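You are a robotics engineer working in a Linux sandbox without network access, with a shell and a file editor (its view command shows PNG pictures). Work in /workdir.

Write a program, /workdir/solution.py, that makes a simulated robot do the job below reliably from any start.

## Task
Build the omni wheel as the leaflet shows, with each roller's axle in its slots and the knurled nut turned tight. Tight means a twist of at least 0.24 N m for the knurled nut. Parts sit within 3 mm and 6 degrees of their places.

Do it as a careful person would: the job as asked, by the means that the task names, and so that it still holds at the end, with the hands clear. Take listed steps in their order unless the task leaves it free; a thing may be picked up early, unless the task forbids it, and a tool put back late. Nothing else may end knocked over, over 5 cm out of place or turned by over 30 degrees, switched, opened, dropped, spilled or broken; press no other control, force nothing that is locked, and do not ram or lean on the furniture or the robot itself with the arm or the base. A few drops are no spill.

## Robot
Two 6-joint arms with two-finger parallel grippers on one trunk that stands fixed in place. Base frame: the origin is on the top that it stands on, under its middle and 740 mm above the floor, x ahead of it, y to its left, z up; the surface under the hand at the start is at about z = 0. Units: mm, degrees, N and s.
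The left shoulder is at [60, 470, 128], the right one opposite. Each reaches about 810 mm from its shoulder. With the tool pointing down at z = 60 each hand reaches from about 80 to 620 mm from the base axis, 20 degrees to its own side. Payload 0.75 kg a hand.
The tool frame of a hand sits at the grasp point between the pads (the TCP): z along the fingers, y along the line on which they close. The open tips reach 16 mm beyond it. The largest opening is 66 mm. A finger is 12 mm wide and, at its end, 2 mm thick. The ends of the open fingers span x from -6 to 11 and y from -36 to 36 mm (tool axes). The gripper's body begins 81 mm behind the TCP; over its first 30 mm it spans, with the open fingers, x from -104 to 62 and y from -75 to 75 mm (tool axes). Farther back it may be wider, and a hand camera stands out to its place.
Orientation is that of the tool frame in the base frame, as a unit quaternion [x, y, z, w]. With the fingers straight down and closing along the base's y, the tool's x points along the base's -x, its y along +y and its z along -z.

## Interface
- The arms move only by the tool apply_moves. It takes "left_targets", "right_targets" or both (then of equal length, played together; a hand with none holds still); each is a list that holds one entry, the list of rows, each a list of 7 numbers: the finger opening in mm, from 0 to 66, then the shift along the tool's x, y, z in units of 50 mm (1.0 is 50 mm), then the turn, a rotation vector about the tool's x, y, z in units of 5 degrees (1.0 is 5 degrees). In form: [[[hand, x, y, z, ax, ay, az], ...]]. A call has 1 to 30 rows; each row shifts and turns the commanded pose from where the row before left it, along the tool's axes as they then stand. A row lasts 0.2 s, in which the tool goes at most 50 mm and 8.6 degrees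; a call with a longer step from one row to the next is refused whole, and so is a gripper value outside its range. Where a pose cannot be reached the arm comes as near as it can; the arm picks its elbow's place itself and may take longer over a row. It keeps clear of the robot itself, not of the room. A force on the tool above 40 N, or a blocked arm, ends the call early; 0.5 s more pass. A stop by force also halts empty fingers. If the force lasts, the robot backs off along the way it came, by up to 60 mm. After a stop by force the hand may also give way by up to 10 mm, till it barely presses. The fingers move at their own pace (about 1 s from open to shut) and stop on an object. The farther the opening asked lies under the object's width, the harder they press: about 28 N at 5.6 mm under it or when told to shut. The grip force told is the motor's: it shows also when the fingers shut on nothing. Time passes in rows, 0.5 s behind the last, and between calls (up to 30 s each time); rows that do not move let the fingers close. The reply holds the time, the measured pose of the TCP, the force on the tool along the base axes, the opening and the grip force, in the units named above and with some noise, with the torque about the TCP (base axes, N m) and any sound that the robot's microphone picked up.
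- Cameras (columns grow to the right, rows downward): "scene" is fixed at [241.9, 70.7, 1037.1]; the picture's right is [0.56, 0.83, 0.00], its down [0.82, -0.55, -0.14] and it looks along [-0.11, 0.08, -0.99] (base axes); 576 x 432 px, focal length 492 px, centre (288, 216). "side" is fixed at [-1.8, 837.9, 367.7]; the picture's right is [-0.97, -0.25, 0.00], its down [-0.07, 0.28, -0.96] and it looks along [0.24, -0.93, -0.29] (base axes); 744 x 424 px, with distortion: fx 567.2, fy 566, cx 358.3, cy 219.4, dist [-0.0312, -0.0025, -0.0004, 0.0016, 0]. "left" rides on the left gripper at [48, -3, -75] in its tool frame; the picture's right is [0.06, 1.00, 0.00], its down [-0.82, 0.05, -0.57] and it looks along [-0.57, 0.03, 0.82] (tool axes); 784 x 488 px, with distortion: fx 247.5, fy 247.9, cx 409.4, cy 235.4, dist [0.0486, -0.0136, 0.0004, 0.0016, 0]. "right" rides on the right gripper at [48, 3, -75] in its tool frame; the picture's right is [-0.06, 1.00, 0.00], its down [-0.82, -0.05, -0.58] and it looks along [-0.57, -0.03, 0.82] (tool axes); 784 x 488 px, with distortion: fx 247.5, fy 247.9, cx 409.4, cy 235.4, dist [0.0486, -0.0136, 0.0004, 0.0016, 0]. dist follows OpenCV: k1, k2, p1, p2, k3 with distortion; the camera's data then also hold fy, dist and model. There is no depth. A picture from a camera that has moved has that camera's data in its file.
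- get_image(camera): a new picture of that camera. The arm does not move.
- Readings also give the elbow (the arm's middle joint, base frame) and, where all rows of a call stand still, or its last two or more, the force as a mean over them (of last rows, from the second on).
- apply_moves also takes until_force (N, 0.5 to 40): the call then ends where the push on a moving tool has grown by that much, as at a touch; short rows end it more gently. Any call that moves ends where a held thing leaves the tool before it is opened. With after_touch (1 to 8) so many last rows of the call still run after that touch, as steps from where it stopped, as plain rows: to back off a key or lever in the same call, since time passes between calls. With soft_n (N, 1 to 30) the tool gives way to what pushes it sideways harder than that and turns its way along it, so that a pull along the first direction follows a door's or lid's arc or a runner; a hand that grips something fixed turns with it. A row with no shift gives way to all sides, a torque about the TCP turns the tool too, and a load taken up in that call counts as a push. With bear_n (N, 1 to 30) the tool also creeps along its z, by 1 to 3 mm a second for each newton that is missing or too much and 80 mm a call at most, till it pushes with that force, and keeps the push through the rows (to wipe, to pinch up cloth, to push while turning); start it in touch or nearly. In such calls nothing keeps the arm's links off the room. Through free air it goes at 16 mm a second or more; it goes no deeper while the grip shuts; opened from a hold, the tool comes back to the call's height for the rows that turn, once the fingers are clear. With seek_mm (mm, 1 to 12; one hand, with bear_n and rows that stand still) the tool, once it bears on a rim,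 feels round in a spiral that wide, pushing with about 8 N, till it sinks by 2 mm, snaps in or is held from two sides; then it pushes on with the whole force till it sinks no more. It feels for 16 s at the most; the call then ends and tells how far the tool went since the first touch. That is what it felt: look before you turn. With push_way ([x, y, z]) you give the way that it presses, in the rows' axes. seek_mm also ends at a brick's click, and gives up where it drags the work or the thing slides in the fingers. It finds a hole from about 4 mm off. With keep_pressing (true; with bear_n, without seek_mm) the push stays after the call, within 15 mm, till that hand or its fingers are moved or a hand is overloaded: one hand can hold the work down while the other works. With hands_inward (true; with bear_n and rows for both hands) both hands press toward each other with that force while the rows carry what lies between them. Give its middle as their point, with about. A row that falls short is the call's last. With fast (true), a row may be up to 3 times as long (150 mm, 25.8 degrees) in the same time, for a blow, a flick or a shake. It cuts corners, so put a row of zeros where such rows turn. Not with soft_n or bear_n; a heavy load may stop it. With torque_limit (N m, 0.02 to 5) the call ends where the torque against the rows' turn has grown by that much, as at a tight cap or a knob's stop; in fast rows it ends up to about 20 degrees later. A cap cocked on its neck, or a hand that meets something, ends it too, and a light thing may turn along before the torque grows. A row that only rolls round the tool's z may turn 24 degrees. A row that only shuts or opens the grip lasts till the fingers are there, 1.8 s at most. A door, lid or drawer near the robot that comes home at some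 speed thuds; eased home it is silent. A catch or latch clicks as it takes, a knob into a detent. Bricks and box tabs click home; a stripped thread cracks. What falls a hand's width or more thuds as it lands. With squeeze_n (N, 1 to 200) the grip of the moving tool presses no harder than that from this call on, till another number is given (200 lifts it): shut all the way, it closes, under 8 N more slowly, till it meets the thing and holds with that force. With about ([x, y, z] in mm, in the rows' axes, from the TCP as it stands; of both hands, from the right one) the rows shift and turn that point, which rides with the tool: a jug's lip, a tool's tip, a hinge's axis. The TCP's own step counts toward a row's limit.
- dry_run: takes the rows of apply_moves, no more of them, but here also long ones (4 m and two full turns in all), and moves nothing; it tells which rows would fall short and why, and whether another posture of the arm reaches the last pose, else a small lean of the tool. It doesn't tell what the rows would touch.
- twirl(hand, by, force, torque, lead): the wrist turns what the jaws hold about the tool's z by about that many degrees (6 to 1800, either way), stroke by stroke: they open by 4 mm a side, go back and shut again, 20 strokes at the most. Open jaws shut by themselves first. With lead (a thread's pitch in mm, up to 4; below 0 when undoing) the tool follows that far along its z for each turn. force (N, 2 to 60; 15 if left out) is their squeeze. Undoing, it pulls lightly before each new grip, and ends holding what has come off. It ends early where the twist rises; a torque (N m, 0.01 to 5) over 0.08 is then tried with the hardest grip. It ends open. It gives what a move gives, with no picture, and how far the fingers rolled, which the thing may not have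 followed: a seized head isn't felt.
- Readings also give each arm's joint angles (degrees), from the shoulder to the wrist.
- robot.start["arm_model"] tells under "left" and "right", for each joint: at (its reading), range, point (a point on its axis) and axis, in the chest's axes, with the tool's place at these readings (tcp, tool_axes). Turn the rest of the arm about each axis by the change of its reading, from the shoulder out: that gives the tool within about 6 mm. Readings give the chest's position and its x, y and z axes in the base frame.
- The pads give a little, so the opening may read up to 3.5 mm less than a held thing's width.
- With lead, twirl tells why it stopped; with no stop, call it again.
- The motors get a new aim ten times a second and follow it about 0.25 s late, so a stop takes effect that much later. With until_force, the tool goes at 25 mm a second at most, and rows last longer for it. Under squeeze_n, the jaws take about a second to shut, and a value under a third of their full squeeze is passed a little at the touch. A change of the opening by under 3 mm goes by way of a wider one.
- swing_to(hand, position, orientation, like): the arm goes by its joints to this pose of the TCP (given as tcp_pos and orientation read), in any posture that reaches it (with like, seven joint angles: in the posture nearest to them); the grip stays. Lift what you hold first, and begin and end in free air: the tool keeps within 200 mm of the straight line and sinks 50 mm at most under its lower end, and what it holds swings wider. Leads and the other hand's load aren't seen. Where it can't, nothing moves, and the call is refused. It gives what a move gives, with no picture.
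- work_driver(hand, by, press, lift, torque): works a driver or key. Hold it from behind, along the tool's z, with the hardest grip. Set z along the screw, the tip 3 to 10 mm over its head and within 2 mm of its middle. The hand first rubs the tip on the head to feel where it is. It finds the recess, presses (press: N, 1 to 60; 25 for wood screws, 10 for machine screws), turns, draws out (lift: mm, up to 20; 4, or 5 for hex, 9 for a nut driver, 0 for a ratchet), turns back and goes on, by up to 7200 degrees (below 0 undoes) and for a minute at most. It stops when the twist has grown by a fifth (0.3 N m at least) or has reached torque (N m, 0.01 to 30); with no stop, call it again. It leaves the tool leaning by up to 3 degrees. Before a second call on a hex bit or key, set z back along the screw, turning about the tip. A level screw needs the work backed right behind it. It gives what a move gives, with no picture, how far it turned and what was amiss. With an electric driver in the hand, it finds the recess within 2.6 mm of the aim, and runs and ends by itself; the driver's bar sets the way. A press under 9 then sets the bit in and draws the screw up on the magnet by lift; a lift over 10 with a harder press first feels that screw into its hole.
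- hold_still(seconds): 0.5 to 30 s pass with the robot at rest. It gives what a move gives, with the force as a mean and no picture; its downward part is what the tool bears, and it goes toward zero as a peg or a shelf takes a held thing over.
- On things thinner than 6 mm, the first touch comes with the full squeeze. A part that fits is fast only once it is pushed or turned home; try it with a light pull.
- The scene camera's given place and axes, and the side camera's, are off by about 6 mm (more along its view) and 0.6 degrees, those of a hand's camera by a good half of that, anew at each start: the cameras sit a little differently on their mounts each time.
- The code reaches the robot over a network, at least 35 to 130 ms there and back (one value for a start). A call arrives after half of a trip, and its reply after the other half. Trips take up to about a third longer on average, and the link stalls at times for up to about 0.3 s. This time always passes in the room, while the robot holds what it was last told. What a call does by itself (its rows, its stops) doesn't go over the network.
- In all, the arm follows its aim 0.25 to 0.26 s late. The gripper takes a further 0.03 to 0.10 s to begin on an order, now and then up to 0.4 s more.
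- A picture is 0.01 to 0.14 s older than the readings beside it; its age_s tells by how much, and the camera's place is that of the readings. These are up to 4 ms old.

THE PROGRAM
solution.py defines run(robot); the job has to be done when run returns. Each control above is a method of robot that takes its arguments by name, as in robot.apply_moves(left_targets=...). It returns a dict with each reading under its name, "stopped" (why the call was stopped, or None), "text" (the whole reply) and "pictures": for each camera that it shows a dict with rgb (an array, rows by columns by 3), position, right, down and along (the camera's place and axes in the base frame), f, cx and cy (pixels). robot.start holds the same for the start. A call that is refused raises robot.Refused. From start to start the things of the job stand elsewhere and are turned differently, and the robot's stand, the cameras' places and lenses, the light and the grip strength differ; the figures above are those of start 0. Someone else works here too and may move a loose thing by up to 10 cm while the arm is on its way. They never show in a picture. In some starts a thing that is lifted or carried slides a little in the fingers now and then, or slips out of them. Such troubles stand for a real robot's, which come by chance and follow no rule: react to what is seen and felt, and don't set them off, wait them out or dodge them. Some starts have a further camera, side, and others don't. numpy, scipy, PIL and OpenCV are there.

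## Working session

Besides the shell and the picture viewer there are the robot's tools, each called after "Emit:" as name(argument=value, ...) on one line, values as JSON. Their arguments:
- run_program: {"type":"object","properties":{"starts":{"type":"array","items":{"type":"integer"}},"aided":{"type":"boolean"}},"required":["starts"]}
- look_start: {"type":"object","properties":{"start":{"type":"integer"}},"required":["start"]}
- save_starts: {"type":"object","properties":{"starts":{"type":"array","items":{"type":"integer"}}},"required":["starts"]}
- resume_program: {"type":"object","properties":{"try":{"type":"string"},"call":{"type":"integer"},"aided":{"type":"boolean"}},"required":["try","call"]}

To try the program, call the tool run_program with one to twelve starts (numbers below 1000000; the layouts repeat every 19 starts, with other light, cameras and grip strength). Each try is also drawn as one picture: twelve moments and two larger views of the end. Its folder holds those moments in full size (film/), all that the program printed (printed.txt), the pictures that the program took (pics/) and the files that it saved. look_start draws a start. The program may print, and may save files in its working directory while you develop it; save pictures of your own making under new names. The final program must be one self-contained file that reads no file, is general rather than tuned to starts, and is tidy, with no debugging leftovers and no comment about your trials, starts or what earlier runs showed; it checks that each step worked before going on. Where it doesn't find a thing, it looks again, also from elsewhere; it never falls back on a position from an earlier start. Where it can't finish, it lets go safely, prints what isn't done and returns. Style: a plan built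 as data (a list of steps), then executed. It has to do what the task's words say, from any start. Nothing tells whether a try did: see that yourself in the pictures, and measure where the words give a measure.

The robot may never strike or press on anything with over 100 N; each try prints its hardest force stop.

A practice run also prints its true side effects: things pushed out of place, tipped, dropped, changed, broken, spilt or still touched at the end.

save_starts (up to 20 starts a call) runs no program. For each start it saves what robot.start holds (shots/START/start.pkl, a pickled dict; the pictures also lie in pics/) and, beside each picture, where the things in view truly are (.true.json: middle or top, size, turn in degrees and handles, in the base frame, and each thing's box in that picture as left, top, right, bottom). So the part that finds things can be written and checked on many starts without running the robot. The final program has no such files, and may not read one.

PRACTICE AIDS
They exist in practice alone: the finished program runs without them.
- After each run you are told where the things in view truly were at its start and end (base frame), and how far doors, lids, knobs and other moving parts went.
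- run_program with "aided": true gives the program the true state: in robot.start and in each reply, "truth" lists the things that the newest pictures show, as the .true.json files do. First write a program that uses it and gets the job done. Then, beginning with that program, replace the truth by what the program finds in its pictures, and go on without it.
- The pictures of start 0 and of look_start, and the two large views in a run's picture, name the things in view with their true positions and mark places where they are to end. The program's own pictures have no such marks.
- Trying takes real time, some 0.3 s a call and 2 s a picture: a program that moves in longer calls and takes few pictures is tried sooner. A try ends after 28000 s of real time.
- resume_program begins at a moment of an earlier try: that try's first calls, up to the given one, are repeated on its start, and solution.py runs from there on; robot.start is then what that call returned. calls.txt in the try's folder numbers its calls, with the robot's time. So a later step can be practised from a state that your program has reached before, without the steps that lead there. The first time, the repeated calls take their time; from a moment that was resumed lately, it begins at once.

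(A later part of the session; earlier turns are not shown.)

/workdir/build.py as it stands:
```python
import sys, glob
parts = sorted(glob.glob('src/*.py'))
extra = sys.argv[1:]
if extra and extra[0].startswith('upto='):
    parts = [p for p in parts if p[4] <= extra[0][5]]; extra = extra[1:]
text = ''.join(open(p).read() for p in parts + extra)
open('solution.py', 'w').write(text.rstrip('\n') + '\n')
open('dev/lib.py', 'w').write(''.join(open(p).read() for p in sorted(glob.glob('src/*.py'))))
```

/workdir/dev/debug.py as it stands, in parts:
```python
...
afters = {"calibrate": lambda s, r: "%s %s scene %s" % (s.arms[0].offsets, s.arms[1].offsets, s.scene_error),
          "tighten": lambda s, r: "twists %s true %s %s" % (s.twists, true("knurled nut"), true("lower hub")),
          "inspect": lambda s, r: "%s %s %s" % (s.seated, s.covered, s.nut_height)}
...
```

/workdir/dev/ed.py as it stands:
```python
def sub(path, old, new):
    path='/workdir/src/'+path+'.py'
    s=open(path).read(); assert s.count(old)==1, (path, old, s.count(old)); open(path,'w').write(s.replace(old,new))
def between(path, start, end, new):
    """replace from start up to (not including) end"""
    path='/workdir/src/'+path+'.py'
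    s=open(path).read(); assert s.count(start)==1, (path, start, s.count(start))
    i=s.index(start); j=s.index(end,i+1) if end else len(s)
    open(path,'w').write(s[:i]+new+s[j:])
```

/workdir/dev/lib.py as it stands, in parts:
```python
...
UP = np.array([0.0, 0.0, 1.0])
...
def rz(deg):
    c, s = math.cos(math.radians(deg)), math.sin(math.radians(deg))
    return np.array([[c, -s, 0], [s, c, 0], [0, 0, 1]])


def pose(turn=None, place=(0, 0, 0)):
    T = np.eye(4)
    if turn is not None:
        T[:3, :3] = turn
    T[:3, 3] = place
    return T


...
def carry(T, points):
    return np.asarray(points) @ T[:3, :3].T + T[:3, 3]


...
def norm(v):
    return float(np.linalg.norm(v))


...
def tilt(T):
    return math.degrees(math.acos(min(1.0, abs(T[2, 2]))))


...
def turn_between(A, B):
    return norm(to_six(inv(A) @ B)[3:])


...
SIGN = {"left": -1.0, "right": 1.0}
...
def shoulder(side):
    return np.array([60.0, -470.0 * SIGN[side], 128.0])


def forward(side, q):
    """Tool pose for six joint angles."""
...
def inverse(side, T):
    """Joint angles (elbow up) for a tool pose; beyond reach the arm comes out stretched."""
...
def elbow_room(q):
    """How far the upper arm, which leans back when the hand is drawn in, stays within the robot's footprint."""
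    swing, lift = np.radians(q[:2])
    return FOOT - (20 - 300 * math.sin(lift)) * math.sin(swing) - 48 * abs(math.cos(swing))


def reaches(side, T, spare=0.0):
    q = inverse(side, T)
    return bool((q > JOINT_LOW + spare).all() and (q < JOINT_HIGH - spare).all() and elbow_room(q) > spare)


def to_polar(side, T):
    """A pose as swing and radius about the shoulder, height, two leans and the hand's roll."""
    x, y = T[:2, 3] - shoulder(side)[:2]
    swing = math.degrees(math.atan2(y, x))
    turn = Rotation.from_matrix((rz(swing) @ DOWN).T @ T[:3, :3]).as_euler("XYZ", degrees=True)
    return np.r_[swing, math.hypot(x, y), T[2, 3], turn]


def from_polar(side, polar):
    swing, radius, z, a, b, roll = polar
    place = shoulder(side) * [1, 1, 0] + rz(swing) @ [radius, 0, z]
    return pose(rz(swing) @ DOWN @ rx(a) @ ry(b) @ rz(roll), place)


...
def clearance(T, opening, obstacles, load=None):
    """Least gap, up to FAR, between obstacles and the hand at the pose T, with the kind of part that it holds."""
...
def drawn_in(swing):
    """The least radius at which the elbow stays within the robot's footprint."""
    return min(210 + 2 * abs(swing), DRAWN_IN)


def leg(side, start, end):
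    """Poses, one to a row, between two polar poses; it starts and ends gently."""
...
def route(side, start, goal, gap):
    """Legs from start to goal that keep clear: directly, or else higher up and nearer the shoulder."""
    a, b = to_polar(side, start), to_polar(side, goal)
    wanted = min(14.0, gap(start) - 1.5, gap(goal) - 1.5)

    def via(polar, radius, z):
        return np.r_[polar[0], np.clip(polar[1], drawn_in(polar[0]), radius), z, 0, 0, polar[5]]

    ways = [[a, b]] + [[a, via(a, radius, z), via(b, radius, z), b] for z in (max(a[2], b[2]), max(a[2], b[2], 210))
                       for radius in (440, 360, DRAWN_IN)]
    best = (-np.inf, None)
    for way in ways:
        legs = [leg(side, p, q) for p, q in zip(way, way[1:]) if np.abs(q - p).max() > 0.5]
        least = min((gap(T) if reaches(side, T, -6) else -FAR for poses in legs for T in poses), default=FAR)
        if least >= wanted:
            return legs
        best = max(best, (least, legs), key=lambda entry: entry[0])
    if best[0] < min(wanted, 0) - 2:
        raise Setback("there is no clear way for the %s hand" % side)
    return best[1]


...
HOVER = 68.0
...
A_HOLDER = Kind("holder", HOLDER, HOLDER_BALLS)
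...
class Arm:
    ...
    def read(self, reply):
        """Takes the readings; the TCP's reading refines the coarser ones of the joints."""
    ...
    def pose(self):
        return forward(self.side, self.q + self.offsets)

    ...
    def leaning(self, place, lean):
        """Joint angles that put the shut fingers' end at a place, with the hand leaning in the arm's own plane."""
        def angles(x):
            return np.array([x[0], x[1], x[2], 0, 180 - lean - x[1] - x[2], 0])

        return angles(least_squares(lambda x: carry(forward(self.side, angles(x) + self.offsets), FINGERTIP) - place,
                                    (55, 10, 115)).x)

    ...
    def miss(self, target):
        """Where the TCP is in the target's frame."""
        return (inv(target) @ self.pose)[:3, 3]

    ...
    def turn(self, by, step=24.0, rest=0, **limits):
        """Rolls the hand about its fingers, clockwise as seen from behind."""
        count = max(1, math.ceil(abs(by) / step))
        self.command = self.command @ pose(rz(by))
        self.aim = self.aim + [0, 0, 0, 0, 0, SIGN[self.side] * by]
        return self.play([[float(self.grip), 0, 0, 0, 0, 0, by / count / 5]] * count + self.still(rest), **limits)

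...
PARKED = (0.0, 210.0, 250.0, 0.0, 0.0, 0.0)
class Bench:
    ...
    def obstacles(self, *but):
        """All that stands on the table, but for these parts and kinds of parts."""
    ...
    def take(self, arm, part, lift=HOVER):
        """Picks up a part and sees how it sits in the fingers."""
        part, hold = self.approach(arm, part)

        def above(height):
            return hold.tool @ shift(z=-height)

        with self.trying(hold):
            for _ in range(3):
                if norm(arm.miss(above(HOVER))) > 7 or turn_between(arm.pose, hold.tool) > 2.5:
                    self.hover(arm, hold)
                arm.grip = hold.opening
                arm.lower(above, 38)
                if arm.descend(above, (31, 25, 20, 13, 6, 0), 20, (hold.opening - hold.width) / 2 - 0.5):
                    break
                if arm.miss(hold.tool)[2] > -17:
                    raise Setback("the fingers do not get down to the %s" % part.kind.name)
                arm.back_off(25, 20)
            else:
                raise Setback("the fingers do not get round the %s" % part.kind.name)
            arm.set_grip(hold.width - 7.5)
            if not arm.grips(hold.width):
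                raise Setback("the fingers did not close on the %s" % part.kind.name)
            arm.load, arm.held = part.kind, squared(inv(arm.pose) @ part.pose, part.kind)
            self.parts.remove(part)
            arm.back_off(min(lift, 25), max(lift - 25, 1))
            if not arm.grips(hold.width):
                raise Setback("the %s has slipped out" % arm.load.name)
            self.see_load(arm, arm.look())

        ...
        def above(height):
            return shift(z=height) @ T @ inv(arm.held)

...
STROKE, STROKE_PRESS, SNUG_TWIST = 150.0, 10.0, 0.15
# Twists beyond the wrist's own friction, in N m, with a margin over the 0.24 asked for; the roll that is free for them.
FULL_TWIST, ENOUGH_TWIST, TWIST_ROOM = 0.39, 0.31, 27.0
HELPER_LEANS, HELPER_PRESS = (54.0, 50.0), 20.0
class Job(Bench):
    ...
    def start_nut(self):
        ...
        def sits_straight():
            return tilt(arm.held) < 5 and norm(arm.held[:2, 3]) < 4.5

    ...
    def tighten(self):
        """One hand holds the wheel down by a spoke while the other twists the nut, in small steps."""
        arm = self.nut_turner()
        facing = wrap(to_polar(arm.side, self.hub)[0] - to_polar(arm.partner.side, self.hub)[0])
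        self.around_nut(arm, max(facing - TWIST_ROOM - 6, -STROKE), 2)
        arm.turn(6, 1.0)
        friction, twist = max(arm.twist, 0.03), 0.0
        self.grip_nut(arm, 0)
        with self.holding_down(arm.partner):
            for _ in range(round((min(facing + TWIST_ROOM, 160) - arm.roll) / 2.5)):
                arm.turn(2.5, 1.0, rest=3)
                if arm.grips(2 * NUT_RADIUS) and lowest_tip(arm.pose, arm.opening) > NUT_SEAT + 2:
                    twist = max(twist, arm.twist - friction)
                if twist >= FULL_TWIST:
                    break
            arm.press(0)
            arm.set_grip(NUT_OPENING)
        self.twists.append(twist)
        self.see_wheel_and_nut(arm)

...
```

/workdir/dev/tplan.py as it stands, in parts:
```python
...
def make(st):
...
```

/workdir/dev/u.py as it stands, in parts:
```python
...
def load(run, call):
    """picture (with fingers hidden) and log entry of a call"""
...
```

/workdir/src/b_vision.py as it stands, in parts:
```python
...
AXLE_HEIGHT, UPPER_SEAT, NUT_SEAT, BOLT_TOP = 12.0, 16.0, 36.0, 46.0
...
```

```bash
cd /workdir/dev && cat > t5.py <<'EOF'
from tplan import *
s=pickle.load(open('../shots/3/start.pkl','rb'))
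m=s['arm_model']['left']; print([ (j['range']) for j in (m['joints'] if 'joints' in m else m)] if not isinstance(m,dict) or 'joints' in m else {k:(v.get('range') if isinstance(v,dict) else '') for k,v in m.items()})
j=make(3); j.parts=[p for p in j.parts if p.kind in (A_HOLDER,)]; j.hub=pose(rz(-30),(152.5,16.3,0)); j.seated=set(range(6)); j.covered=True; j.nut_height=36
arm=j.arms[0]
place = min((carry(j.hub @ pose(rz(30 + 60 * k)), (51, 0, UPPER_SEAT + 8)) for k in range(6)), key=lambda place: norm(place - shoulder(arm.side)))
back = (shoulder(arm.side) - place) * [1, 1, 0]; back /= norm(back)
q=arm.leaning(place + 140 * back + 110 * UP, 0); print(q, elbow_room(q), forward('left',q)[:3,3], inverse('left',forward('left',q)))
EOF
python3 t5.py; cd ..; grep -n "leaflet\|calibrate\| = \[" runs/031_start60/trace.txt | cut -c1-160 | head
```

```text
{'at': '', 'range': '', 'point': '', 'axis': '', 'slides': '', 'tcp': '', 'tool_axes': ''}
[ 80.71 -12.25 118.53   0.    73.72   0.  ] 21.718885057578706 [105.69 190.74 150.  ] [ 80.71 -12.25 118.53  -0.    73.72  -0.  ]
12:  7    13       overlook leaflet (328.0 -6.0 0.0 h3.0 t0.0) bin [320. 426.]
13:  7    13 calibrate
15:  9    18     calibrate_mount left False [ 48.   -3.1 -74.7 -28.1 -26.4  83.6]
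17: 11    22     calibrate_mount left True [ 49.4  -2.2 -71.9 -28.4 -26.   83.6]
20: 14    30     calibrate_mount right True [ 53.5   2.9 -80.9 -26.6 -28.6  90.3]
52: 42    99       overlook leaflet (342.0 0.0 0.0 h3.0 t0.0) bin [334. 432.]
53: 42    99   = [-0.3  0.1 -0.1 -0.  -0.2  4.5] [ 0.3  0.3  0.2 -0.6 -2.3 -1.6] scene [13.9  5.8  0. ]
72: 46   112       = [roller@(256.4 66.9 11.5 h105.4 t0.0) hold(0.0,(257.2 64.0 19.5 h105.4 t0.0),37,23)]
106: 74   156       = [roller@(101.9 146.8 11.5 h17.3 t0.0) hold(2.0,(99.1 145.9 23.5 h17.3 t0.0),31,23)]
139:102   200       = [roller@(268.5 216.2 11.5 h15.3 t0.0) hold(0.3,(265.6 215.4 19.5 h15.3 t0.0),37,23)]
```

```bash
cd /workdir/dev && cat > t5.py <<'EOF'
from tplan import *
s=pickle.load(open('../shots/3/start.pkl','rb'))
print(s['arm_model']['left']['range'])
j=make(3); j.parts=[p for p in j.parts if p.kind in (A_HOLDER,)]; j.hub=pose(rz(-30),(152.5,16.3,0)); j.seated=set(range(6)); j.covered=True; j.nut_height=36
j.leaflet=pose(rz(3),(342,0,0))
arm=j.arms[0]
place = min((carry(j.hub @ pose(rz(30 + 60 * k)), (51, 0, UPPER_SEAT + 8)) for k in range(6)), key=lambda place: norm(place - shoulder(arm.side)))
back = (shoulder(arm.side) - place) * [1, 1, 0]; back /= norm(back)
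q=arm.leaning(place + 140 * back + 110 * UP, 0)
goal=forward('left',q); start=from_polar('left',PARKED); obs=j.obstacles()
print(clearance(goal,0,obs), clearance(start,0,obs), to_polar('left',goal))
a,b=to_polar('left',start),to_polar('left',goal)
print([(round(clearance(T,0,obs)),reaches('left',T,-6)) for T in leg('left',a,b)])
print(len(route('left',start,goal,lambda T: clearance(T,0,obs))))
EOF
python3 t5.py; sed -n '/^396 /,/^398 /p' ../runs/031_start60/trace.txt | cut -c1-150; grep -n "^39[3-9]" ../runs/031_start60/calls.txt | cut -c1-150
```

```text
[[-175.0, 175.0], [-104.0, 70.0], [0.0, 0.0], [2.0, 178.0], [-175.0, 175.0], [-105.0, 126.0], [-175.0, 175.0]]
30.0 30.0 [-80.71 282.98 150.    -0.     0.     0.  ]
[(30, True), (30, True), (30, True), (30, True), (30, True), (30, True), (30, False), (30, False), (30, False), (30, True), (30, True), (30, True), (30, True), (30, True)]
396   666     turn 6 stop False roll 130 twist 0.04 F[0.4 1.  2.6] (152.5 16.3 54.4 h128.9 t1.5) q[78.91 30.94 77.88 0.51 71.49]
397   668     set_grip 0.0 -> 32.4
397   668     !! move there is no clear way for the left hand
397   668   !! tighten there is no clear way for the left hand
397   668 free_hands
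398   669     set_grip 74.0 -> 66.0
393:393 663.3 s apply_moves
394:394 664.4 s apply_moves
395:395 664.5 s get_image
396:396 666.4 s apply_moves
397:397 667.7 s apply_moves
398:398 668.6 s apply_moves
399:399 670.5 s apply_movesTraceback (most recent call last):
  File "/workdir/dev/t5.py", line 14, in <module>
    print(len(route('left',start,goal,lambda T: clearance(T,0,obs))))
              ~~~~~^^^^^^^^^^^^^^^^^^^^^^^^^^^^^^^^^^^^^^^^^^^^^^^^
  File "/workdir/dev/lib.py", line 717, in route
    raise Setback("there is no clear way for the %s hand" % side)
lib.Setback: there is no clear way for the left hand
```

```bash
cd /workdir && cat > /tmp/e4.py <<'EOF'
import sys; sys.path.insert(0,'dev')
from ed import *
sub('d_room', '''    wanted = min(14.0, gap(start) - 1.5, gap(goal) - 1.5)
''', '''    wanted = min(14.0, gap(start) - 1.5, gap(goal) - 1.5)
    nearest = max(drawn_in(a[0]), drawn_in(b[0]))
''')
sub('d_room', 'np.clip(polar[1], drawn_in(polar[0]), radius)', 'np.clip(polar[1], nearest, radius)')
sub('f_bench', 'if norm(arm.miss(above(HOVER))) > 7 or turn_between(arm.pose, hold.tool) > 2.5:', 'if norm(arm.miss(hold.tool)[:2]) > 4 or turn_between(arm.pose, hold.tool) > 1.5:')
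sub('g_job', 'FULL_TWIST, ENOUGH_TWIST, TWIST_ROOM = 0.39, 0.31, 27.0', 'FULL_TWIST, ENOUGH_TWIST, TWIST_ROOM, LAST_ROLL = 0.39, 0.31, 27.0, 164.0')
sub('g_job', '''max(facing - TWIST_ROOM - 6, -STROKE), 2)
        arm.turn(6, 1.0)''', '''max(facing - TWIST_ROOM - 4, -LAST_ROLL), 2)
        arm.turn(4, 1.0)''')
sub('g_job', 'min(facing + TWIST_ROOM, 160)', 'min(facing + TWIST_ROOM, LAST_ROLL)')
sub('g_job', 'return tilt(arm.held) < 5 and norm', 'return tilt(arm.held) < 4 and norm')
s=open('dev/debug.py').read()
s=s.replace('''"twists %s true %s %s" % (s.twists,''','''"twists %s true %s %s" % (" ".join("%.2f" % t for t in s.twists),''')
open('dev/debug.py','w').write(s)
EOF
python3 /tmp/e4.py && python3 build.py dev/debug.py && cd dev && python3 t5.py | tail -1; cat > t6.py <<'EOF'
from tplan import *
# routes from park to many goals and back
for st in (3,0,12):
    j=make(st); obs=j.obstacles(); bad=[]; n=0
    for side in ('left','right'):
        for sw in range(-10,125,10):
            for r in range(160,640,30):
                for z,lean in ((90,0),(150,0),(85,30),(85,-30)):
                    g=from_polar(side,(SIGN[side]*sw,r,z,0,lean,0))
                    if not reaches(side,g) or clearance(g,66,obs)<0: continue
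                    n+=1
                    try: route(side,from_polar(side,PARKED),g,lambda T: clearance(T,66,obs))
                    except Setback: bad.append((side[0],sw,r,z,lean))
    print(st,n,len(bad),bad[:14])
EOF
python3 t6.py
```

```text
3
3 750 3 [('l', 10, 550, 90, 0), ('l', 110, 550, 90, 0), ('r', 110, 550, 90, 0)]
0 794 2 [('l', 110, 550, 90, 0), ('r', 110, 550, 90, 0)]
12 879 2 [('l', 110, 550, 90, 0), ('r', 110, 550, 90, 0)]
```

Emit:
run_program(starts=[64,68,73,75,66,69,72,59,65,71,74,58], aided=true)

```text
start 64: the program ran to its end; ended at 887 s after 559 calls; force stops 0; side effects: none; picture: runs/032_start64/film.png
truly, at the start (base frame, mm): lower hub middle [334.0, 14.0, 23.0], turned -90.0 degrees; roller middle [421.0, 121.0, 12.0], turned 95.0 degrees; roller middle [161.0, 31.0, 12.0], turned -75.0 degrees; roller middle [444.0, 264.0, 12.0], turned -62.0 degrees; roller middle [104.0, 210.0, 12.0], turned -49.0 degrees; roller middle [232.0, 36.0, 12.0], turned 55.0 degrees; roller middle [311.0, 372.0, 12.0], turned 151.0 degrees; upper hub middle [381.0, -200.0, 10.0], turned -175.0 degrees; knurled nut middle [224.0, -337.0, 8.0], turned -48.0 degrees; leaflet middle [582.0, -13.0, 133.0], turned -90.0 degrees; roller holder middle [305.0, 230.0, 10.0], turned -90.0 degrees
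truly, at the end (base frame, mm): lower hub middle [314.0, 16.0, 23.0], turned -126.0 degrees; roller middle [344.0, 58.0, 13.0], turned 144.0 degrees; roller middle [284.0, -26.0, 13.0], turned 144.0 degrees; roller middle [366.0, 11.0, 13.0], turned -96.0 degrees; roller middle [292.0, 63.0, 13.0], turned -156.0 degrees; roller middle [336.0, -31.0, 13.0], turned 24.0 degrees; roller middle [262.0, 21.0, 13.0], turned 84.0 degrees; upper hub middle [314.0, 16.0, 26.0], turned -126.0 degrees; knurled nut middle [314.0, 16.0, 43.0], turned -96.0 degrees; roller holder middle [305.0, 230.0, 10.0], turned -90.0 degrees; parts bin middle [590.0, 500.0, 63.0], turned -90.0 degrees; tape measure middle [640.0, -440.0, 33.0], turned -65.0 degrees
Setback (put on the upper hub): the fingers did not close on the upper hub
The wheel is built and its nut is tight.
t=886 calls=559 cpu=37

start 68: the program ran to its end; ended at 801 s after 484 calls; force stops 0; side effects: none; picture: runs/032_start68/film.png
truly, at the start (base frame, mm): lower hub middle [303.0, 5.0, 23.0], turned -115.0 degrees; roller middle [276.0, 316.0, 12.0], turned -142.0 degrees; roller middle [85.0, -30.0, 12.0], turned 122.0 degrees; roller middle [456.0, 246.0, 12.0], turned 14.0 degrees; roller middle [72.0, 274.0, 12.0], turned 168.0 degrees; roller middle [177.0, 70.0, 12.0], turned -98.0 degrees; roller middle [388.0, 155.0, 12.0], turned -9.0 degrees; upper hub middle [275.0, -174.0, 10.0], turned 98.0 degrees; knurled nut middle [185.0, -373.0, 8.0], turned -140.0 degrees; leaflet middle [531.0, -131.0, 133.0], turned -88.0 degrees; roller holder middle [255.0, 180.0, 10.0], turned -90.0 degrees; parts bin middle [540.0, 450.0, 63.0], turned -90.0 degrees
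truly, at the end (base frame, mm): lower hub middle [301.0, -1.0, 23.0], turned -124.0 degrees; roller middle [278.0, 46.0, 13.0], turned 26.0 degrees; roller middle [271.0, -43.0, 13.0], turned 146.0 degrees; roller middle [353.0, -4.0, 13.0], turned -94.0 degrees; roller middle [324.0, -47.0, 13.0], turned -154.0 degrees; roller middle [249.0, 3.0, 13.0], turned -94.0 degrees; roller middle [330.0, 43.0, 13.0], turned -34.0 degrees; upper hub middle [301.0, -1.0, 26.0], turned -4.0 degrees; knurled nut middle [301.0, -1.0, 43.0], turned -166.0 degrees; parts bin middle [540.0, 450.0, 63.0], turned -90.0 degrees; roller holder middle [255.0, 180.0, 10.0], turned -90.0 degrees; tape measure middle [590.0, -490.0, 33.0], turned -65.0 degrees
Setback (put on the upper hub): stopped in row 9 (right hand): the held thing left the tool; the commanded pose is now the measured one
The wheel is built and its nut is tight.
t=801 calls=484 cpu=43

start 73: the program ran to its end; ended at 790 s after 499 calls; force stops 0; side effects: none; picture: runs/032_start73/film.png
truly, at the start (base frame, mm): lower hub middle [285.0, 11.0, 23.0], turned -90.0 degrees; roller middle [169.0, 84.0, 12.0], turned -90.0 degrees; roller middle [107.0, 183.0, 12.0], turned -17.0 degrees; roller middle [396.0, 322.0, 12.0], turned 74.0 degrees; roller middle [189.0, 315.0, 12.0], turned 155.0 degrees; roller middle [449.0, 51.0, 12.0], turned 138.0 degrees; roller middle [307.0, 143.0, 12.0], turned -1.0 degrees; upper hub middle [337.0, -158.0, 10.0], turned -170.0 degrees; knurled nut middle [150.0, -277.0, 8.0], turned -152.0 degrees; roller holder middle [305.0, 230.0, 10.0], turned -90.0 degrees; leaflet middle [606.0, 47.0, 133.0], turned -92.0 degrees; parts bin middle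 [590.0, 500.0, 63.0], turned -90.0 degrees
truly, at the end (base frame, mm): lower hub middle [231.0, -41.0, 23.0], turned -145.0 degrees; roller middle [184.0, -20.0, 13.0], turned -115.0 degrees; roller middle [279.0, -63.0, 13.0], turned -115.0 degrees; roller middle [226.0, 11.0, 13.0], turned 5.0 degrees; roller middle [189.0, -72.0, 13.0], turned -55.0 degrees; roller middle [237.0, -93.0, 13.0], turned 5.0 degrees; roller middle [274.0, -11.0, 13.0], turned -55.0 degrees; upper hub middle [231.0, -41.0, 26.0], turned -145.0 degrees; knurled nut middle [231.0, -41.0, 43.0], turned 137.0 degrees; roller holder middle [305.0, 230.0, 10.0], turned -90.0 degrees; parts bin middle [590.0, 500.0, 63.0], turned -90.0 degrees; tape measure middle [640.0, -440.0, 33.0], turned -65.0 degrees
Setback (calibrate the arms): the views of the lower hub do not agree
The wheel is built and its nut is tight.
t=790 calls=499 cpu=39

start 75: the program ran to its end; ended at 6 s after 4 calls; force stops 0; side effects: none; picture: runs/032_start75/film.png
truly, at the start (base frame, mm): lower hub middle [260.0, 36.0, 23.0], turned -21.0 degrees; roller middle [389.0, 90.0, 12.0], turned 82.0 degrees; roller middle [103.0, 198.0, 12.0], turned -25.0 degrees; roller middle [338.0, 360.0, 12.0], turned 119.0 degrees; roller middle [269.0, 363.0, 12.0], turned 158.0 degrees; roller middle [95.0, 43.0, 12.0], turned 105.0 degrees; roller middle [402.0, 202.0, 12.0], turned -97.0 degrees; upper hub middle [316.0, -171.0, 10.0], turned 42.0 degrees; knurled nut middle [165.0, -254.0, 8.0], turned 0.0 degrees; leaflet middle [574.0, 5.0, 133.0], turned -97.0 degrees; roller holder middle [305.0, 230.0, 10.0], turned -90.0 degrees; parts bin middle [590.0, 500.0, 63.0], turned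 -90.0 degrees
truly, at the end (base frame, mm): lower hub middle [260.0, 36.0, 23.0], turned -21.0 degrees; roller middle [389.0, 90.0, 12.0], turned 82.0 degrees; roller middle [103.0, 198.0, 12.0], turned -25.0 degrees; roller middle [338.0, 360.0, 12.0], turned 119.0 degrees; roller middle [269.0, 363.0, 12.0], turned 158.0 degrees; roller middle [95.0, 43.0, 12.0], turned 105.0 degrees; roller middle [402.0, 202.0, 12.0], turned -97.0 degrees; upper hub middle [316.0, -171.0, 10.0], turned 42.0 degrees; knurled nut middle [165.0, -254.0, 8.0], turned 0.0 degrees; leaflet middle [574.0, 5.0, 133.0], turned -97.0 degrees; roller holder middle [305.0, 230.0, 10.0], turned -90.0 degrees; parts bin middle [590.0, 500.0, 63.0], turned -90.0 degrees
 for the right hand
Setback (find the parts): there is no clear way for the right hand
Setback (find the parts): there is no clear way for the right hand
Setback (find the parts): there is no clear way for the right hand
Setback (find the parts): there is no clear way for the right hand
Setback (find the parts): there is no clear way for the right hand
Setback (find the parts): there is no clear way for the right hand
Setback (find the parts): there is no clear way for the right hand
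Setback (find the parts): there is no clear way for the right hand
Setback (find the parts): there is no clear way for the right hand
Setback (find the parts): there is no clear way for the right hand
Setback (find the parts): there is no clear way for the right hand
Setback (find the parts): there is no clear way for the right hand
Setback (find the parts): there is no clear way for the right hand
Setback (find the parts): there is no clear way for the right hand
Setback (find the parts): there is no clear way for the right hand
Setback (find the parts): there is no clear way for the right hand
Setback (find the parts): there is no clear way for the right hand
Setback (find the parts): there is no clear way for the right hand
Setback (find the parts): there is no clear way for the right hand
Setback (find the parts): there is no clear way for the right hand
Setback (find the parts): there is no clear way for the right hand
Setback (find the parts): there is no clear way for the right hand
Setback (find the parts): there is no clear way for the right hand
Setback (find the parts): there is no clear way for the right hand
Setback (find the parts): there is no clear way for the right hand
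Setback (find the parts): there is no clear way for the right hand
Setback (find the parts): there is no clear way for the right hand
Setback (find the parts): there is no clear way for the right hand
Setback (find the parts): there is no clear way for the right hand
Setback (find the parts): there is no clear way for the right hand
Setback (find the parts): there is no clear way for the right hand
Setback (find the parts): there is no clear way for the right hand
Setback (find the parts): there is no clear way for the right hand
Setback (find the parts): there is no clear way for the right hand
Setback (find the parts): there is no clear way for the right hand
Setback (find the parts): there is no clear way for the right hand
Not done: find the parts, and the steps after it.
t=6 calls=4 cpu=2

start 66: the program ran to its end; ended at 828 s after 512 calls; force stops 0; side effects: none; picture: runs/032_start66/film.png
truly, at the start (base frame, mm): lower hub middle [217.0, 71.0, 23.0], turned -102.0 degrees; roller middle [-4.0, 223.0, 12.0], turned 138.0 degrees; roller middle [390.0, 346.0, 12.0], turned 121.0 degrees; roller middle [313.0, 175.0, 12.0], turned 171.0 degrees; roller middle [94.0, 203.0, 12.0], turned 49.0 degrees; roller middle [348.0, 122.0, 12.0], turned 160.0 degrees; roller middle [79.0, 112.0, 12.0], turned -103.0 degrees; upper hub middle [201.0, -198.0, 10.0], turned 3.0 degrees; knurled nut middle [390.0, -135.0, 8.0], turned -124.0 degrees; tape measure middle [590.0, -390.0, 33.0], turned -65.0 degrees; roller holder middle [255.0, 280.0, 10.0], turned -90.0 degrees; parts bin middle [540.0, 550.0, 63.0], turned -90.0 degrees; leaflet middle [550.0, 78.0, 133.0], turned -94.0 degrees
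truly, at the end (base frame, mm): lower hub middle [207.0, 52.0, 23.0], turned -124.0 degrees; roller middle [155.0, 56.0, 13.0], turned 86.0 degrees; roller middle [178.0, 9.0, 13.0], turned 146.0 degrees; roller middle [236.0, 96.0, 13.0], turned 146.0 degrees; roller middle [230.0, 6.0, 13.0], turned 26.0 degrees; roller middle [259.0, 49.0, 13.0], turned 86.0 degrees; roller middle [184.0, 100.0, 13.0], turned -154.0 degrees; upper hub middle [207.0, 53.0, 26.0], turned 56.0 degrees; knurled nut middle [207.0, 52.0, 43.0], turned -71.0 degrees; roller holder middle [255.0, 280.0, 10.0], turned -90.0 degrees; parts bin middle [540.0, 550.0, 63.0], turned -90.0 degrees; tape measure middle [590.0, -390.0, 33.0], turned -65.0 degrees
The wheel is built and its nut is tight.
t=828 calls=512 cpu=38

start 69: the program ran to its end; ended at 1394 s after 648 calls; force stops 0; side effects: none; picture: runs/032_start69/film.png
truly, at the start (base frame, mm): lower hub middle [252.0, 77.0, 23.0], turned -87.0 degrees; roller middle [104.0, 341.0, 12.0], turned 92.0 degrees; roller middle [368.0, 74.0, 12.0], turned -171.0 degrees; roller middle [360.0, 125.0, 12.0], turned -153.0 degrees; roller middle [125.0, 172.0, 12.0], turned -53.0 degrees; roller middle [172.0, 373.0, 12.0], turned -85.0 degrees; roller middle [494.0, 308.0, 12.0], turned 95.0 degrees; upper hub middle [257.0, -146.0, 10.0], turned 158.0 degrees; knurled nut middle [58.0, -265.0, 8.0], turned -12.0 degrees; leaflet middle [537.0, -10.0, 133.0], turned -95.0 degrees; roller holder middle [255.0, 280.0, 10.0], turned -90.0 degrees; tape measure middle [590.0, -390.0, 33.0], turned -65.0 degrees
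truly, at the end (base frame, mm): lower hub middle [232.0, 57.0, 23.0], turned -87.0 degrees; roller middle [104.0, 341.0, 12.0], turned 92.0 degrees; roller middle [230.0, 109.0, 13.0], turned -177.0 degrees; roller middle [277.0, 85.0, 13.0], turned 123.0 degrees; roller middle [186.0, 81.0, 13.0], turned -117.0 degrees; roller middle [189.0, 28.0, 13.0], turned -57.0 degrees; roller middle [279.0, 33.0, 13.0], turned -117.0 degrees; upper hub middle [257.0, -146.0, 10.0], turned 158.0 degrees; knurled nut middle [58.0, -265.0, 8.0], turned -12.0 degrees; roller holder middle [255.0, 280.0, 10.0], turned -90.0 degrees; parts bin middle [540.0, 550.0, 63.0], turned -90.0 degrees; tape measure middle [590.0, -390.0, 33.0], turned -65.0 degrees
Setback (lay roller 6 in its slots): the roller is not where it was
Setback (lay roller 6 in its slots): no roller is to be seen
Setback (lay roller 6 in its slots): no roller is to be seen
Setback (lay roller 6 in its slots): no roller is to be seen
Setback (lay roller 6 in its slots): no roller is to be seen
Setback (lay roller 6 in its slots): no roller is to be seen
Setback (lay roller 6 in its slots): no roller is to be seen
Setback (lay roller 6 in its slots): no roller is to be seen
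Setback (lay roller 6 in its slots): no roller is to be seen
Setback (lay roller 6 in its slots): no roller is to be seen
Setback (lay roller 6 in its slots): no roller is to be seen
Setback (lay roller 6 in its slots): no roller is to be seen
Not done: lay roller 6 in its slots, and the steps after it.
t=1394 calls=648 cpu=223

start 72: the program ran to its end; ended at 914 s after 545 calls; force stops 0; side effects: none; picture: runs/032_start72/film.png
truly, at the start (base frame, mm): lower hub middle [364.0, -10.0, 23.0], turned 20.0 degrees; roller middle [212.0, 102.0, 12.0], turned -135.0 degrees; roller middle [265.0, 263.0, 17.0], turned 26.0 degrees; roller middle [376.0, 344.0, 12.0], turned -156.0 degrees; roller middle [457.0, 273.0, 12.0], turned 98.0 degrees; roller middle [417.0, 164.0, 12.0], turned 9.0 degrees; roller middle [120.0, 277.0, 12.0], turned 153.0 degrees; upper hub middle [154.0, -130.0, 10.0], turned -141.0 degrees; knurled nut middle [393.0, -280.0, 8.0], turned -116.0 degrees; roller holder middle [305.0, 230.0, 10.0], turned -90.0 degrees; leaflet middle [591.0, -46.0, 133.0], turned -89.0 degrees; parts bin middle [590.0, 500.0, 63.0], turned -90.0 degrees
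truly, at the end (base frame, mm): lower hub middle [335.0, -20.0, 23.0], turned -10.0 degrees; roller middle [386.0, -29.0, 13.0], turned -100.0 degrees; roller middle [301.0, -60.0, 13.0], turned -40.0 degrees; roller middle [283.0, -11.0, 13.0], turned -100.0 degrees; roller middle [317.0, 29.0, 13.0], turned 20.0 degrees; roller middle [368.0, 20.0, 13.0], turned 140.0 degrees; roller middle [353.0, -69.0, 13.0], turned 20.0 degrees; upper hub middle [335.0, -20.0, 26.0], turned -130.0 degrees; knurled nut middle [335.0, -20.0, 43.0], turned -24.0 degrees; roller holder middle [305.0, 230.0, 10.0], turned -90.0 degrees; parts bin middle [590.0, 500.0, 63.0], turned -90.0 degrees; tape measure middle [640.0, -440.0, 33.0], turned -65.0 degrees
The wheel is built and its nut is tight.
t=914 calls=545 cpu=40

start 59: the program ran to its end; ended at 911 s after 483 calls; force stops 0; side effects: none; picture: runs/032_start59/film.png
truly, at the start (base frame, mm): lower hub middle [347.0, -62.0, 23.0], turned 108.0 degrees; roller middle [446.0, 269.0, 12.0], turned 28.0 degrees; roller middle [306.0, 107.0, 12.0], turned -14.0 degrees; roller middle [130.0, 34.0, 12.0], turned 57.0 degrees; roller middle [154.0, 261.0, 12.0], turned -12.0 degrees; roller middle [228.0, -30.0, 12.0], turned 167.0 degrees; roller middle [433.0, 109.0, 12.0], turned -15.0 degrees; upper hub middle [82.0, -176.0, 10.0], turned 75.0 degrees; knurled nut middle [347.0, -226.0, 8.0], turned -155.0 degrees; roller holder middle [305.0, 230.0, 10.0], turned -90.0 degrees; leaflet middle [580.0, -25.0, 133.0], turned -87.0 degrees; parts bin middle [590.0, 500.0, 63.0], turned -90.0 degrees
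truly, at the end (base frame, mm): lower hub middle [344.0, -64.0, 23.0], turned 107.0 degrees; roller middle [329.0, -15.0, 13.0], turned 17.0 degrees; roller middle [394.0, -76.0, 13.0], turned 77.0 degrees; roller middle [308.0, -102.0, 13.0], turned 137.0 degrees; roller middle [380.0, -26.0, 13.0], turned 137.0 degrees; roller middle [359.0, -114.0, 13.0], turned -163.0 degrees; roller middle [293.0, -52.0, 13.0], turned 77.0 degrees; upper hub middle [344.0, -64.0, 26.0], turned 106.0 degrees; knurled nut middle [351.0, -100.0, 36.0], turned 11.0 degrees; roller holder middle [305.0, 230.0, 10.0], turned -90.0 degrees; parts bin middle [590.0, 500.0, 63.0], turned -90.0 degrees; tape measure middle [640.0, -440.0, 33.0], turned -65.0 degrees
Setback (lay roller 1 in its slots): the roller is not where it was
Setback (start the nut): stopped in row 26 (right hand): the held thing left the tool; the commanded pose is now the measured one
Setback (start the nut): the fingers did not close on the nut
Setback (start the nut): the nut is not where it was
Setback (start the nut): the nut is not where it was
Setback (start the nut): the nut is not where it was
Setback (start the nut): the nut is not where it was
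Setback (start the nut): the nut is not where it was
Setback (start the nut): the nut is not where it was
Not done: start the nut, and the steps after it.
t=911 calls=483 cpu=80

start 65: the program ran to its end; ended at 1000 s after 597 calls; force stops 0; side effects: none; picture: runs/032_start65/film.png
truly, at the start (base frame, mm): lower hub middle [243.0, -57.0, 23.0], turned 2.0 degrees; roller middle [80.0, -20.0, 12.0], turned -94.0 degrees; roller middle [356.0, 270.0, 12.0], turned -165.0 degrees; roller middle [227.0, 263.0, 12.0], turned -81.0 degrees; roller middle [313.0, 199.0, 12.0], turned 46.0 degrees; roller middle [44.0, 226.0, 19.0], turned -121.0 degrees; roller middle [214.0, 174.0, 12.0], turned -43.0 degrees; upper hub middle [240.0, -260.0, 10.0], turned 63.0 degrees; knurled nut middle [108.0, -346.0, 8.0], turned 128.0 degrees; leaflet middle [463.0, -65.0, 133.0], turned -88.0 degrees; roller holder middle [91.0, 197.0, 10.0], turned -86.0 degrees; parts bin middle [490.0, 450.0, 63.0], turned -90.0 degrees
truly, at the end (base frame, mm): lower hub middle [161.0, -114.0, 23.0], turned -89.0 degrees; roller middle [116.0, -89.0, 13.0], turned -119.0 degrees; roller middle [162.0, -166.0, 13.0], turned -179.0 degrees; roller middle [161.0, -63.0, 13.0], turned -179.0 degrees; roller middle [206.0, -87.0, 13.0], turned -59.0 degrees; roller middle [117.0, -141.0, 13.0], turned 121.0 degrees; roller middle [207.0, -140.0, 13.0], turned -118.0 degrees; upper hub middle [161.0, -114.0, 26.0], turned -89.0 degrees; knurled nut middle [161.0, -114.0, 43.0], turned 32.0 degrees; parts bin middle [490.0, 450.0, 63.0], turned -90.0 degrees; tape measure middle [540.0, -490.0, 33.0], turned -65.0 degrees; roller holder middle [73.0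, 201.0, 10.0], turned -85.0 degrees
Setback (calibrate the arms): the views of the lower hub do not agree
Setback (start the nut): stopped in row 6 (right hand): the held thing left the tool; the commanded pose is now the measured one
The wheel is built and its nut is tight.
t=1000 calls=597 cpu=50

start 71: the program ran to its end; ended at 838 s after 496 calls; force stops 0; side effects: none; picture: runs/032_start71/film.png
truly, at the start (base frame, mm): lower hub middle [312.0, -129.0, 23.0], turned 5.0 degrees; roller middle [298.0, 237.0, 12.0], turned -59.0 degrees; roller middle [116.0, 146.0, 12.0], turned 119.0 degrees; roller middle [148.0, 26.0, 12.0], turned 89.0 degrees; roller middle [515.0, 190.0, 12.0], turned 169.0 degrees; roller middle [455.0, -40.0, 12.0], turned 147.0 degrees; roller middle [191.0, 191.0, 12.0], turned 96.0 degrees; upper hub middle [310.0, -369.0, 10.0], turned 112.0 degrees; knurled nut middle [168.0, -243.0, 8.0], turned 170.0 degrees; roller holder middle [305.0, 130.0, 10.0], turned -90.0 degrees; leaflet middle [604.0, -73.0, 133.0], turned -88.0 degrees; parts bin middle [590.0, 400.0, 63.0], turned -90.0 degrees
truly, at the end (base frame, mm): lower hub middle [296.0, -153.0, 23.0], turned -43.0 degrees; roller middle [307.0, -102.0, 13.0], turned 167.0 degrees; roller middle [257.0, -118.0, 13.0], turned -133.0 degrees; roller middle [285.0, -204.0, 13.0], turned -13.0 degrees; roller middle [334.0, -189.0, 13.0], turned -133.0 degrees; roller middle [246.0, -168.0, 13.0], turned 107.0 degrees; roller middle [345.0, -138.0, 13.0], turned -73.0 degrees; upper hub middle [296.0, -153.0, 26.0], turned 17.0 degrees; knurled nut middle [296.0, -153.0, 43.0], turned 95.0 degrees; parts bin middle [590.0, 400.0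, 63.0], turned -90.0 degrees; roller holder middle [305.0, 130.0, 10.0], turned -90.0 degrees; tape measure middle [640.0, -540.0, 33.0], turned -65.0 degrees
The wheel is built and its nut is tight.
t=838 calls=496 cpu=37

start 74: the program ran to its end; ended at 958 s after 557 calls; force stops 0; side effects: none; picture: runs/032_start74/film.png
truly, at the start (base frame, mm): lower hub middle [247.0, -18.0, 23.0], turned -84.0 degrees; roller middle [2.0, 122.0, 12.0], turned -146.0 degrees; roller middle [349.0, -84.0, 12.0], turned -84.0 degrees; roller middle [68.0, 119.0, 12.0], turned -7.0 degrees; roller middle [283.0, 346.0, 12.0], turned 61.0 degrees; roller middle [120.0, 70.0, 12.0], turned 164.0 degrees; roller middle [435.0, 270.0, 12.0], turned -158.0 degrees; upper hub middle [214.0, -245.0, 10.0], turned -8.0 degrees; knurled nut middle [384.0, -263.0, 8.0], turned 35.0 degrees; leaflet middle [532.0, -10.0, 133.0], turned -89.0 degrees; roller holder middle [255.0, 180.0, 10.0], turned -90.0 degrees; parts bin middle [540.0, 450.0, 63.0], turned -90.0 degrees
truly, at the end (base frame, mm): lower hub middle [231.0, -42.0, 23.0], turned 52.0 degrees; roller middle [179.0, -35.0, 13.0], turned -98.0 degrees; roller middle [263.0, -1.0, 13.0], turned -38.0 degrees; roller middle [199.0, -84.0, 13.0], turned 142.0 degrees; roller middle [250.0, -90.0, 13.0], turned -158.0 degrees; roller middle [210.0, 6.0, 13.0], turned -158.0 degrees; roller middle [283.0, -49.0, 13.0], turned 82.0 degrees; upper hub middle [230.0, -42.0, 26.0], turned -128.0 degrees; knurled nut middle [231.0, -42.0, 43.0], turned -179.0 degrees; parts bin middle [540.0, 450.0, 63.0], turned -90.0 degrees; roller holder middle [255.0, 180.0, 10.0], turned -90.0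 degrees; tape measure middle [590.0, -490.0, 33.0], turned -65.0 degrees
The wheel is built and its nut is tight.
t=958 calls=557 cpu=38

start 58: the program ran to its end; ended at 149 s after 63 calls; force stops 0; side effects: none; picture: runs/032_start58/film.png
truly, at the start (base frame, mm): lower hub middle [203.0, -40.0, 23.0], turned -103.0 degrees; roller middle [91.0, -19.0, 12.0], turned -121.0 degrees; roller middle [281.0, 262.0, 19.0], turned 75.0 degrees; roller middle [216.0, 101.0, 12.0], turned 55.0 degrees; roller middle [397.0, 234.0, 12.0], turned 166.0 degrees; roller middle [98.0, 221.0, 12.0], turned 19.0 degrees; roller middle [384.0, 286.0, 12.0], turned 176.0 degrees; upper hub middle [138.0, -259.0, 10.0], turned 74.0 degrees; knurled nut middle [259.0, -351.0, 8.0], turned 108.0 degrees; leaflet middle [491.0, -48.0, 133.0], turned -91.0 degrees; roller holder middle [255.0, 230.0, 10.0], turned -90.0 degrees
truly, at the end (base frame, mm): lower hub middle [203.0, -40.0, 23.0], turned -103.0 degrees; roller middle [91.0, -19.0, 12.0], turned -121.0 degrees; roller middle [281.0, 262.0, 19.0], turned 75.0 degrees; roller middle [216.0, 101.0, 12.0], turned 55.0 degrees; roller middle [397.0, 234.0, 12.0], turned 166.0 degrees; roller middle [98.0, 221.0, 12.0], turned 19.0 degrees; roller middle [384.0, 286.0, 12.0], turned 176.0 degrees; upper hub middle [138.0, -259.0, 10.0], turned 74.0 degrees; knurled nut middle [259.0, -351.0, 8.0], turned 108.0 degrees; roller holder middle [255.0, 230.0, 10.0], turned -90.0 degrees; parts bin middle [540.0, 500.0, 63.0], turned -90.0 degrees; tape measure middle [590.0, -440.0, 33.0], turned -65.0 degrees
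Setback (calibrate the arms): the views of the lower hub do not agree
Setback (calibrate the arms): the views of the lower hub do not agree
Setback (calibrate the arms): the views of the lower hub do not agree
Setback (calibrate the arms): the views of the lower hub do not agree
Setback (calibrate the arms): the views of the lower hub do not agree
Not done: calibrate the arms, and the steps after it.
t=149 calls=63 cpu=21
```

```bash
cd /workdir; head -20 runs/032_start75/trace.txt | cut -c1-200; echo; head -48 runs/032_start58/trace.txt | cut -c1-170
```

```text
  0     0 survey
  0     0   search lower hub
  0     0         resume
  2     3         move left to (295.6 373.5 250.0 h179.9 t0.0) miss [ 3.   3.3 -4.8] roll -22
  3     5         move left to (270.0 470.0 250.0 h180.0 t0.0) miss [ 4.5  0.1 -4.8] roll 0
  3     5         resume
  4     6         !! move there is no clear way for the right hand
  4     6       !! overlook there is no clear way for the right hand
  4     6     !! search there is no clear way for the right hand
  4     6   !! survey there is no clear way for the right hand
  4     6 free_hands
  4     6 survey
  4     6   search lower hub
  4     6         !! move there is no clear way for the right hand
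  4     6       !! overlook there is no clear way for the right hand
  4     6     !! search there is no clear way for the right hand
  4     6   !! survey there is no clear way for the right hand
  4     6 free_hands
  4     6 survey
  4     6   search lower hub

  0     0 survey
  0     0   search lower hub
  0     0         resume
  2     3         move left to (247.3 248.6 250.0 h179.9 t0.0) miss [ 2.2  1.8 -4.6] roll -50
  3     6         move left to (270.0 470.0 250.0 h180.0 t0.0) miss [ 3.4  1.2 -5.4] roll 0
  3     6         resume
  5    10         move right to (233.1 -237.3 250.0 h-179.8 t0.0) miss [ 2.3 -2.2 -5.6] roll 53
  6    13         move right to (270.0 -470.0 250.0 h180.0 t0.0) miss [ 2.8  1.4 -3.8] roll 0
  7    13           fit blue fit((211.3 -40.1 0.0 h16.5 t0.0),109,0.93)
  7    13           fit orange fit((147.7 -258.7 -0.0 h14.4 t0.0),110,0.93)
  7    13         notice [holder@(261.8 229.6 0.0 h-0.4 t0.0) upper hub@(147.7 -258.7 0.0 h14.4 t0.0) roller@(389.6 286.4 11.5 h-2.9 t0.0) roller@(403.3 234.3 11.5 h165.6
  7    13       overlook leaflet (404.0 -42.0 0.0 h0.0 t0.0) bin [436. 432.]
  7    13 calibrate
  8    17     move left to (294.9 384.5 250.0 h160.0 t0.0) miss [3.1 0.5 1.8] roll 0
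  9    17     calibrate_mount left True [ 49.6  -5.  -71.6 -28.2 -26.7  83. ]
 10    20     move left to (270.0 470.0 250.0 h180.0 t0.0) miss [ 4.6  1.6 -5.8] roll 0
 11    22     move right to (294.9 -384.5 250.0 h-160.0 t0.0) miss [ 2.6 -0.6  0.1] roll -0
 12    22     calibrate_mount right True [ 49.7   4.9 -77.  -26.6 -28.7  90.4]
 13    25     move right to (270.0 -470.0 250.0 h180.0 t0.0) miss [ 3.6  0.6 -3.8] roll 0
 14    31     move left to (185.7 46.2 140.0 h16.5 t0.0) miss [-0.3 -3.5  3. ] roll 90
 15    31     fit blue fit((202.6 -41.2 -4.5 h16.6 t0.9),363,0.94)
 16    34     move left to (197.8 -42.8 140.0 h15.0 t0.0) miss [ 0.9 -2.6  3.7] roll 90
 17    34     fit blue fit((198.2 -41.9 0.3 h16.7 t0.5),418,0.74)
 18    38     move left to (284.2 -19.8 150.0 h105.0 t0.0) miss [ 1.8 -0.6  4.1] roll 10
 19    38     fit blue fit((198.9 -46.0 0.1 h17.1 t0.6),390,0.87)
 20    42     move left to (111.4 -65.3 150.0 h105.1 t0.0) miss [ 2.2 -1.2  2.8] roll -10
 21    42     fit blue fit((200.1 -44.9 0.1 h16.4 t0.2),368,0.86)
 21    42   !! calibrate the views of the lower hub do not agree
 21    42 free_hands
 21    42 survey
 21    42   search lower hub
 22    48         move left to (270.0 470.0 250.0 h180.0 t0.0) miss [ 3.3  0.7 -4.2] roll 0
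 23    48           fit blue fit((211.3 -40.1 0.0 h17.1 t0.0),111,0.95)
 23    48           fit orange fit((147.7 -258.7 -0.0 h14.4 t0.0),110,0.93)
 23    48         notice [holder@(261.7 229.7 0.0 h-0.5 t0.0) upper hub@(147.7 -258.7 0.0 h14.4 t0.0) roller@(389.6 286.4 11.5 h-2.5 t0.0) roller@(403.5 234.2 11.5 h-14.4
 23    48       overlook leaflet (404.0 -42.0 0.0 h0.0 t0.0) bin [434. 432.]
 23    48 calibrate
 24    57     move left to (185.7 46.2 140.0 h16.5 t0.0) miss [-0.  -4.1  1.9] roll 90
 25    57     fit blue fit((197.5 -42.3 -0.3 h16.4 t0.3),348,0.94)
 26    60     move left to (198.1 -43.0 140.0 h15.1 t0.0) miss [-0.  -3.2  3. ] roll 90
 27    60     fit blue fit((198.3 -42.0 0.3 h16.8 t0.5),436,0.79)
 28    64     move left to (283.7 -20.1 150.0 h104.9 t0.0) miss [ 2.5 -2.1  3. ] roll 10
 29    64     fit blue fit((198.5 -46.0 0.2 h17.0 t0.8),412,0.89)
 30    67     move left to (110.8 -65.5 150.0 h105.1 t0.0) miss [ 0.7 -1.3  2.4] roll -10
 31    67     fit blue fit((199.8 -45.2 -0.1 h16.4 t0.2),379,0.85)
 31    67   !! calibrate the views of the lower hub do not agree
 31    67 free_hands
 31    67 survey
```

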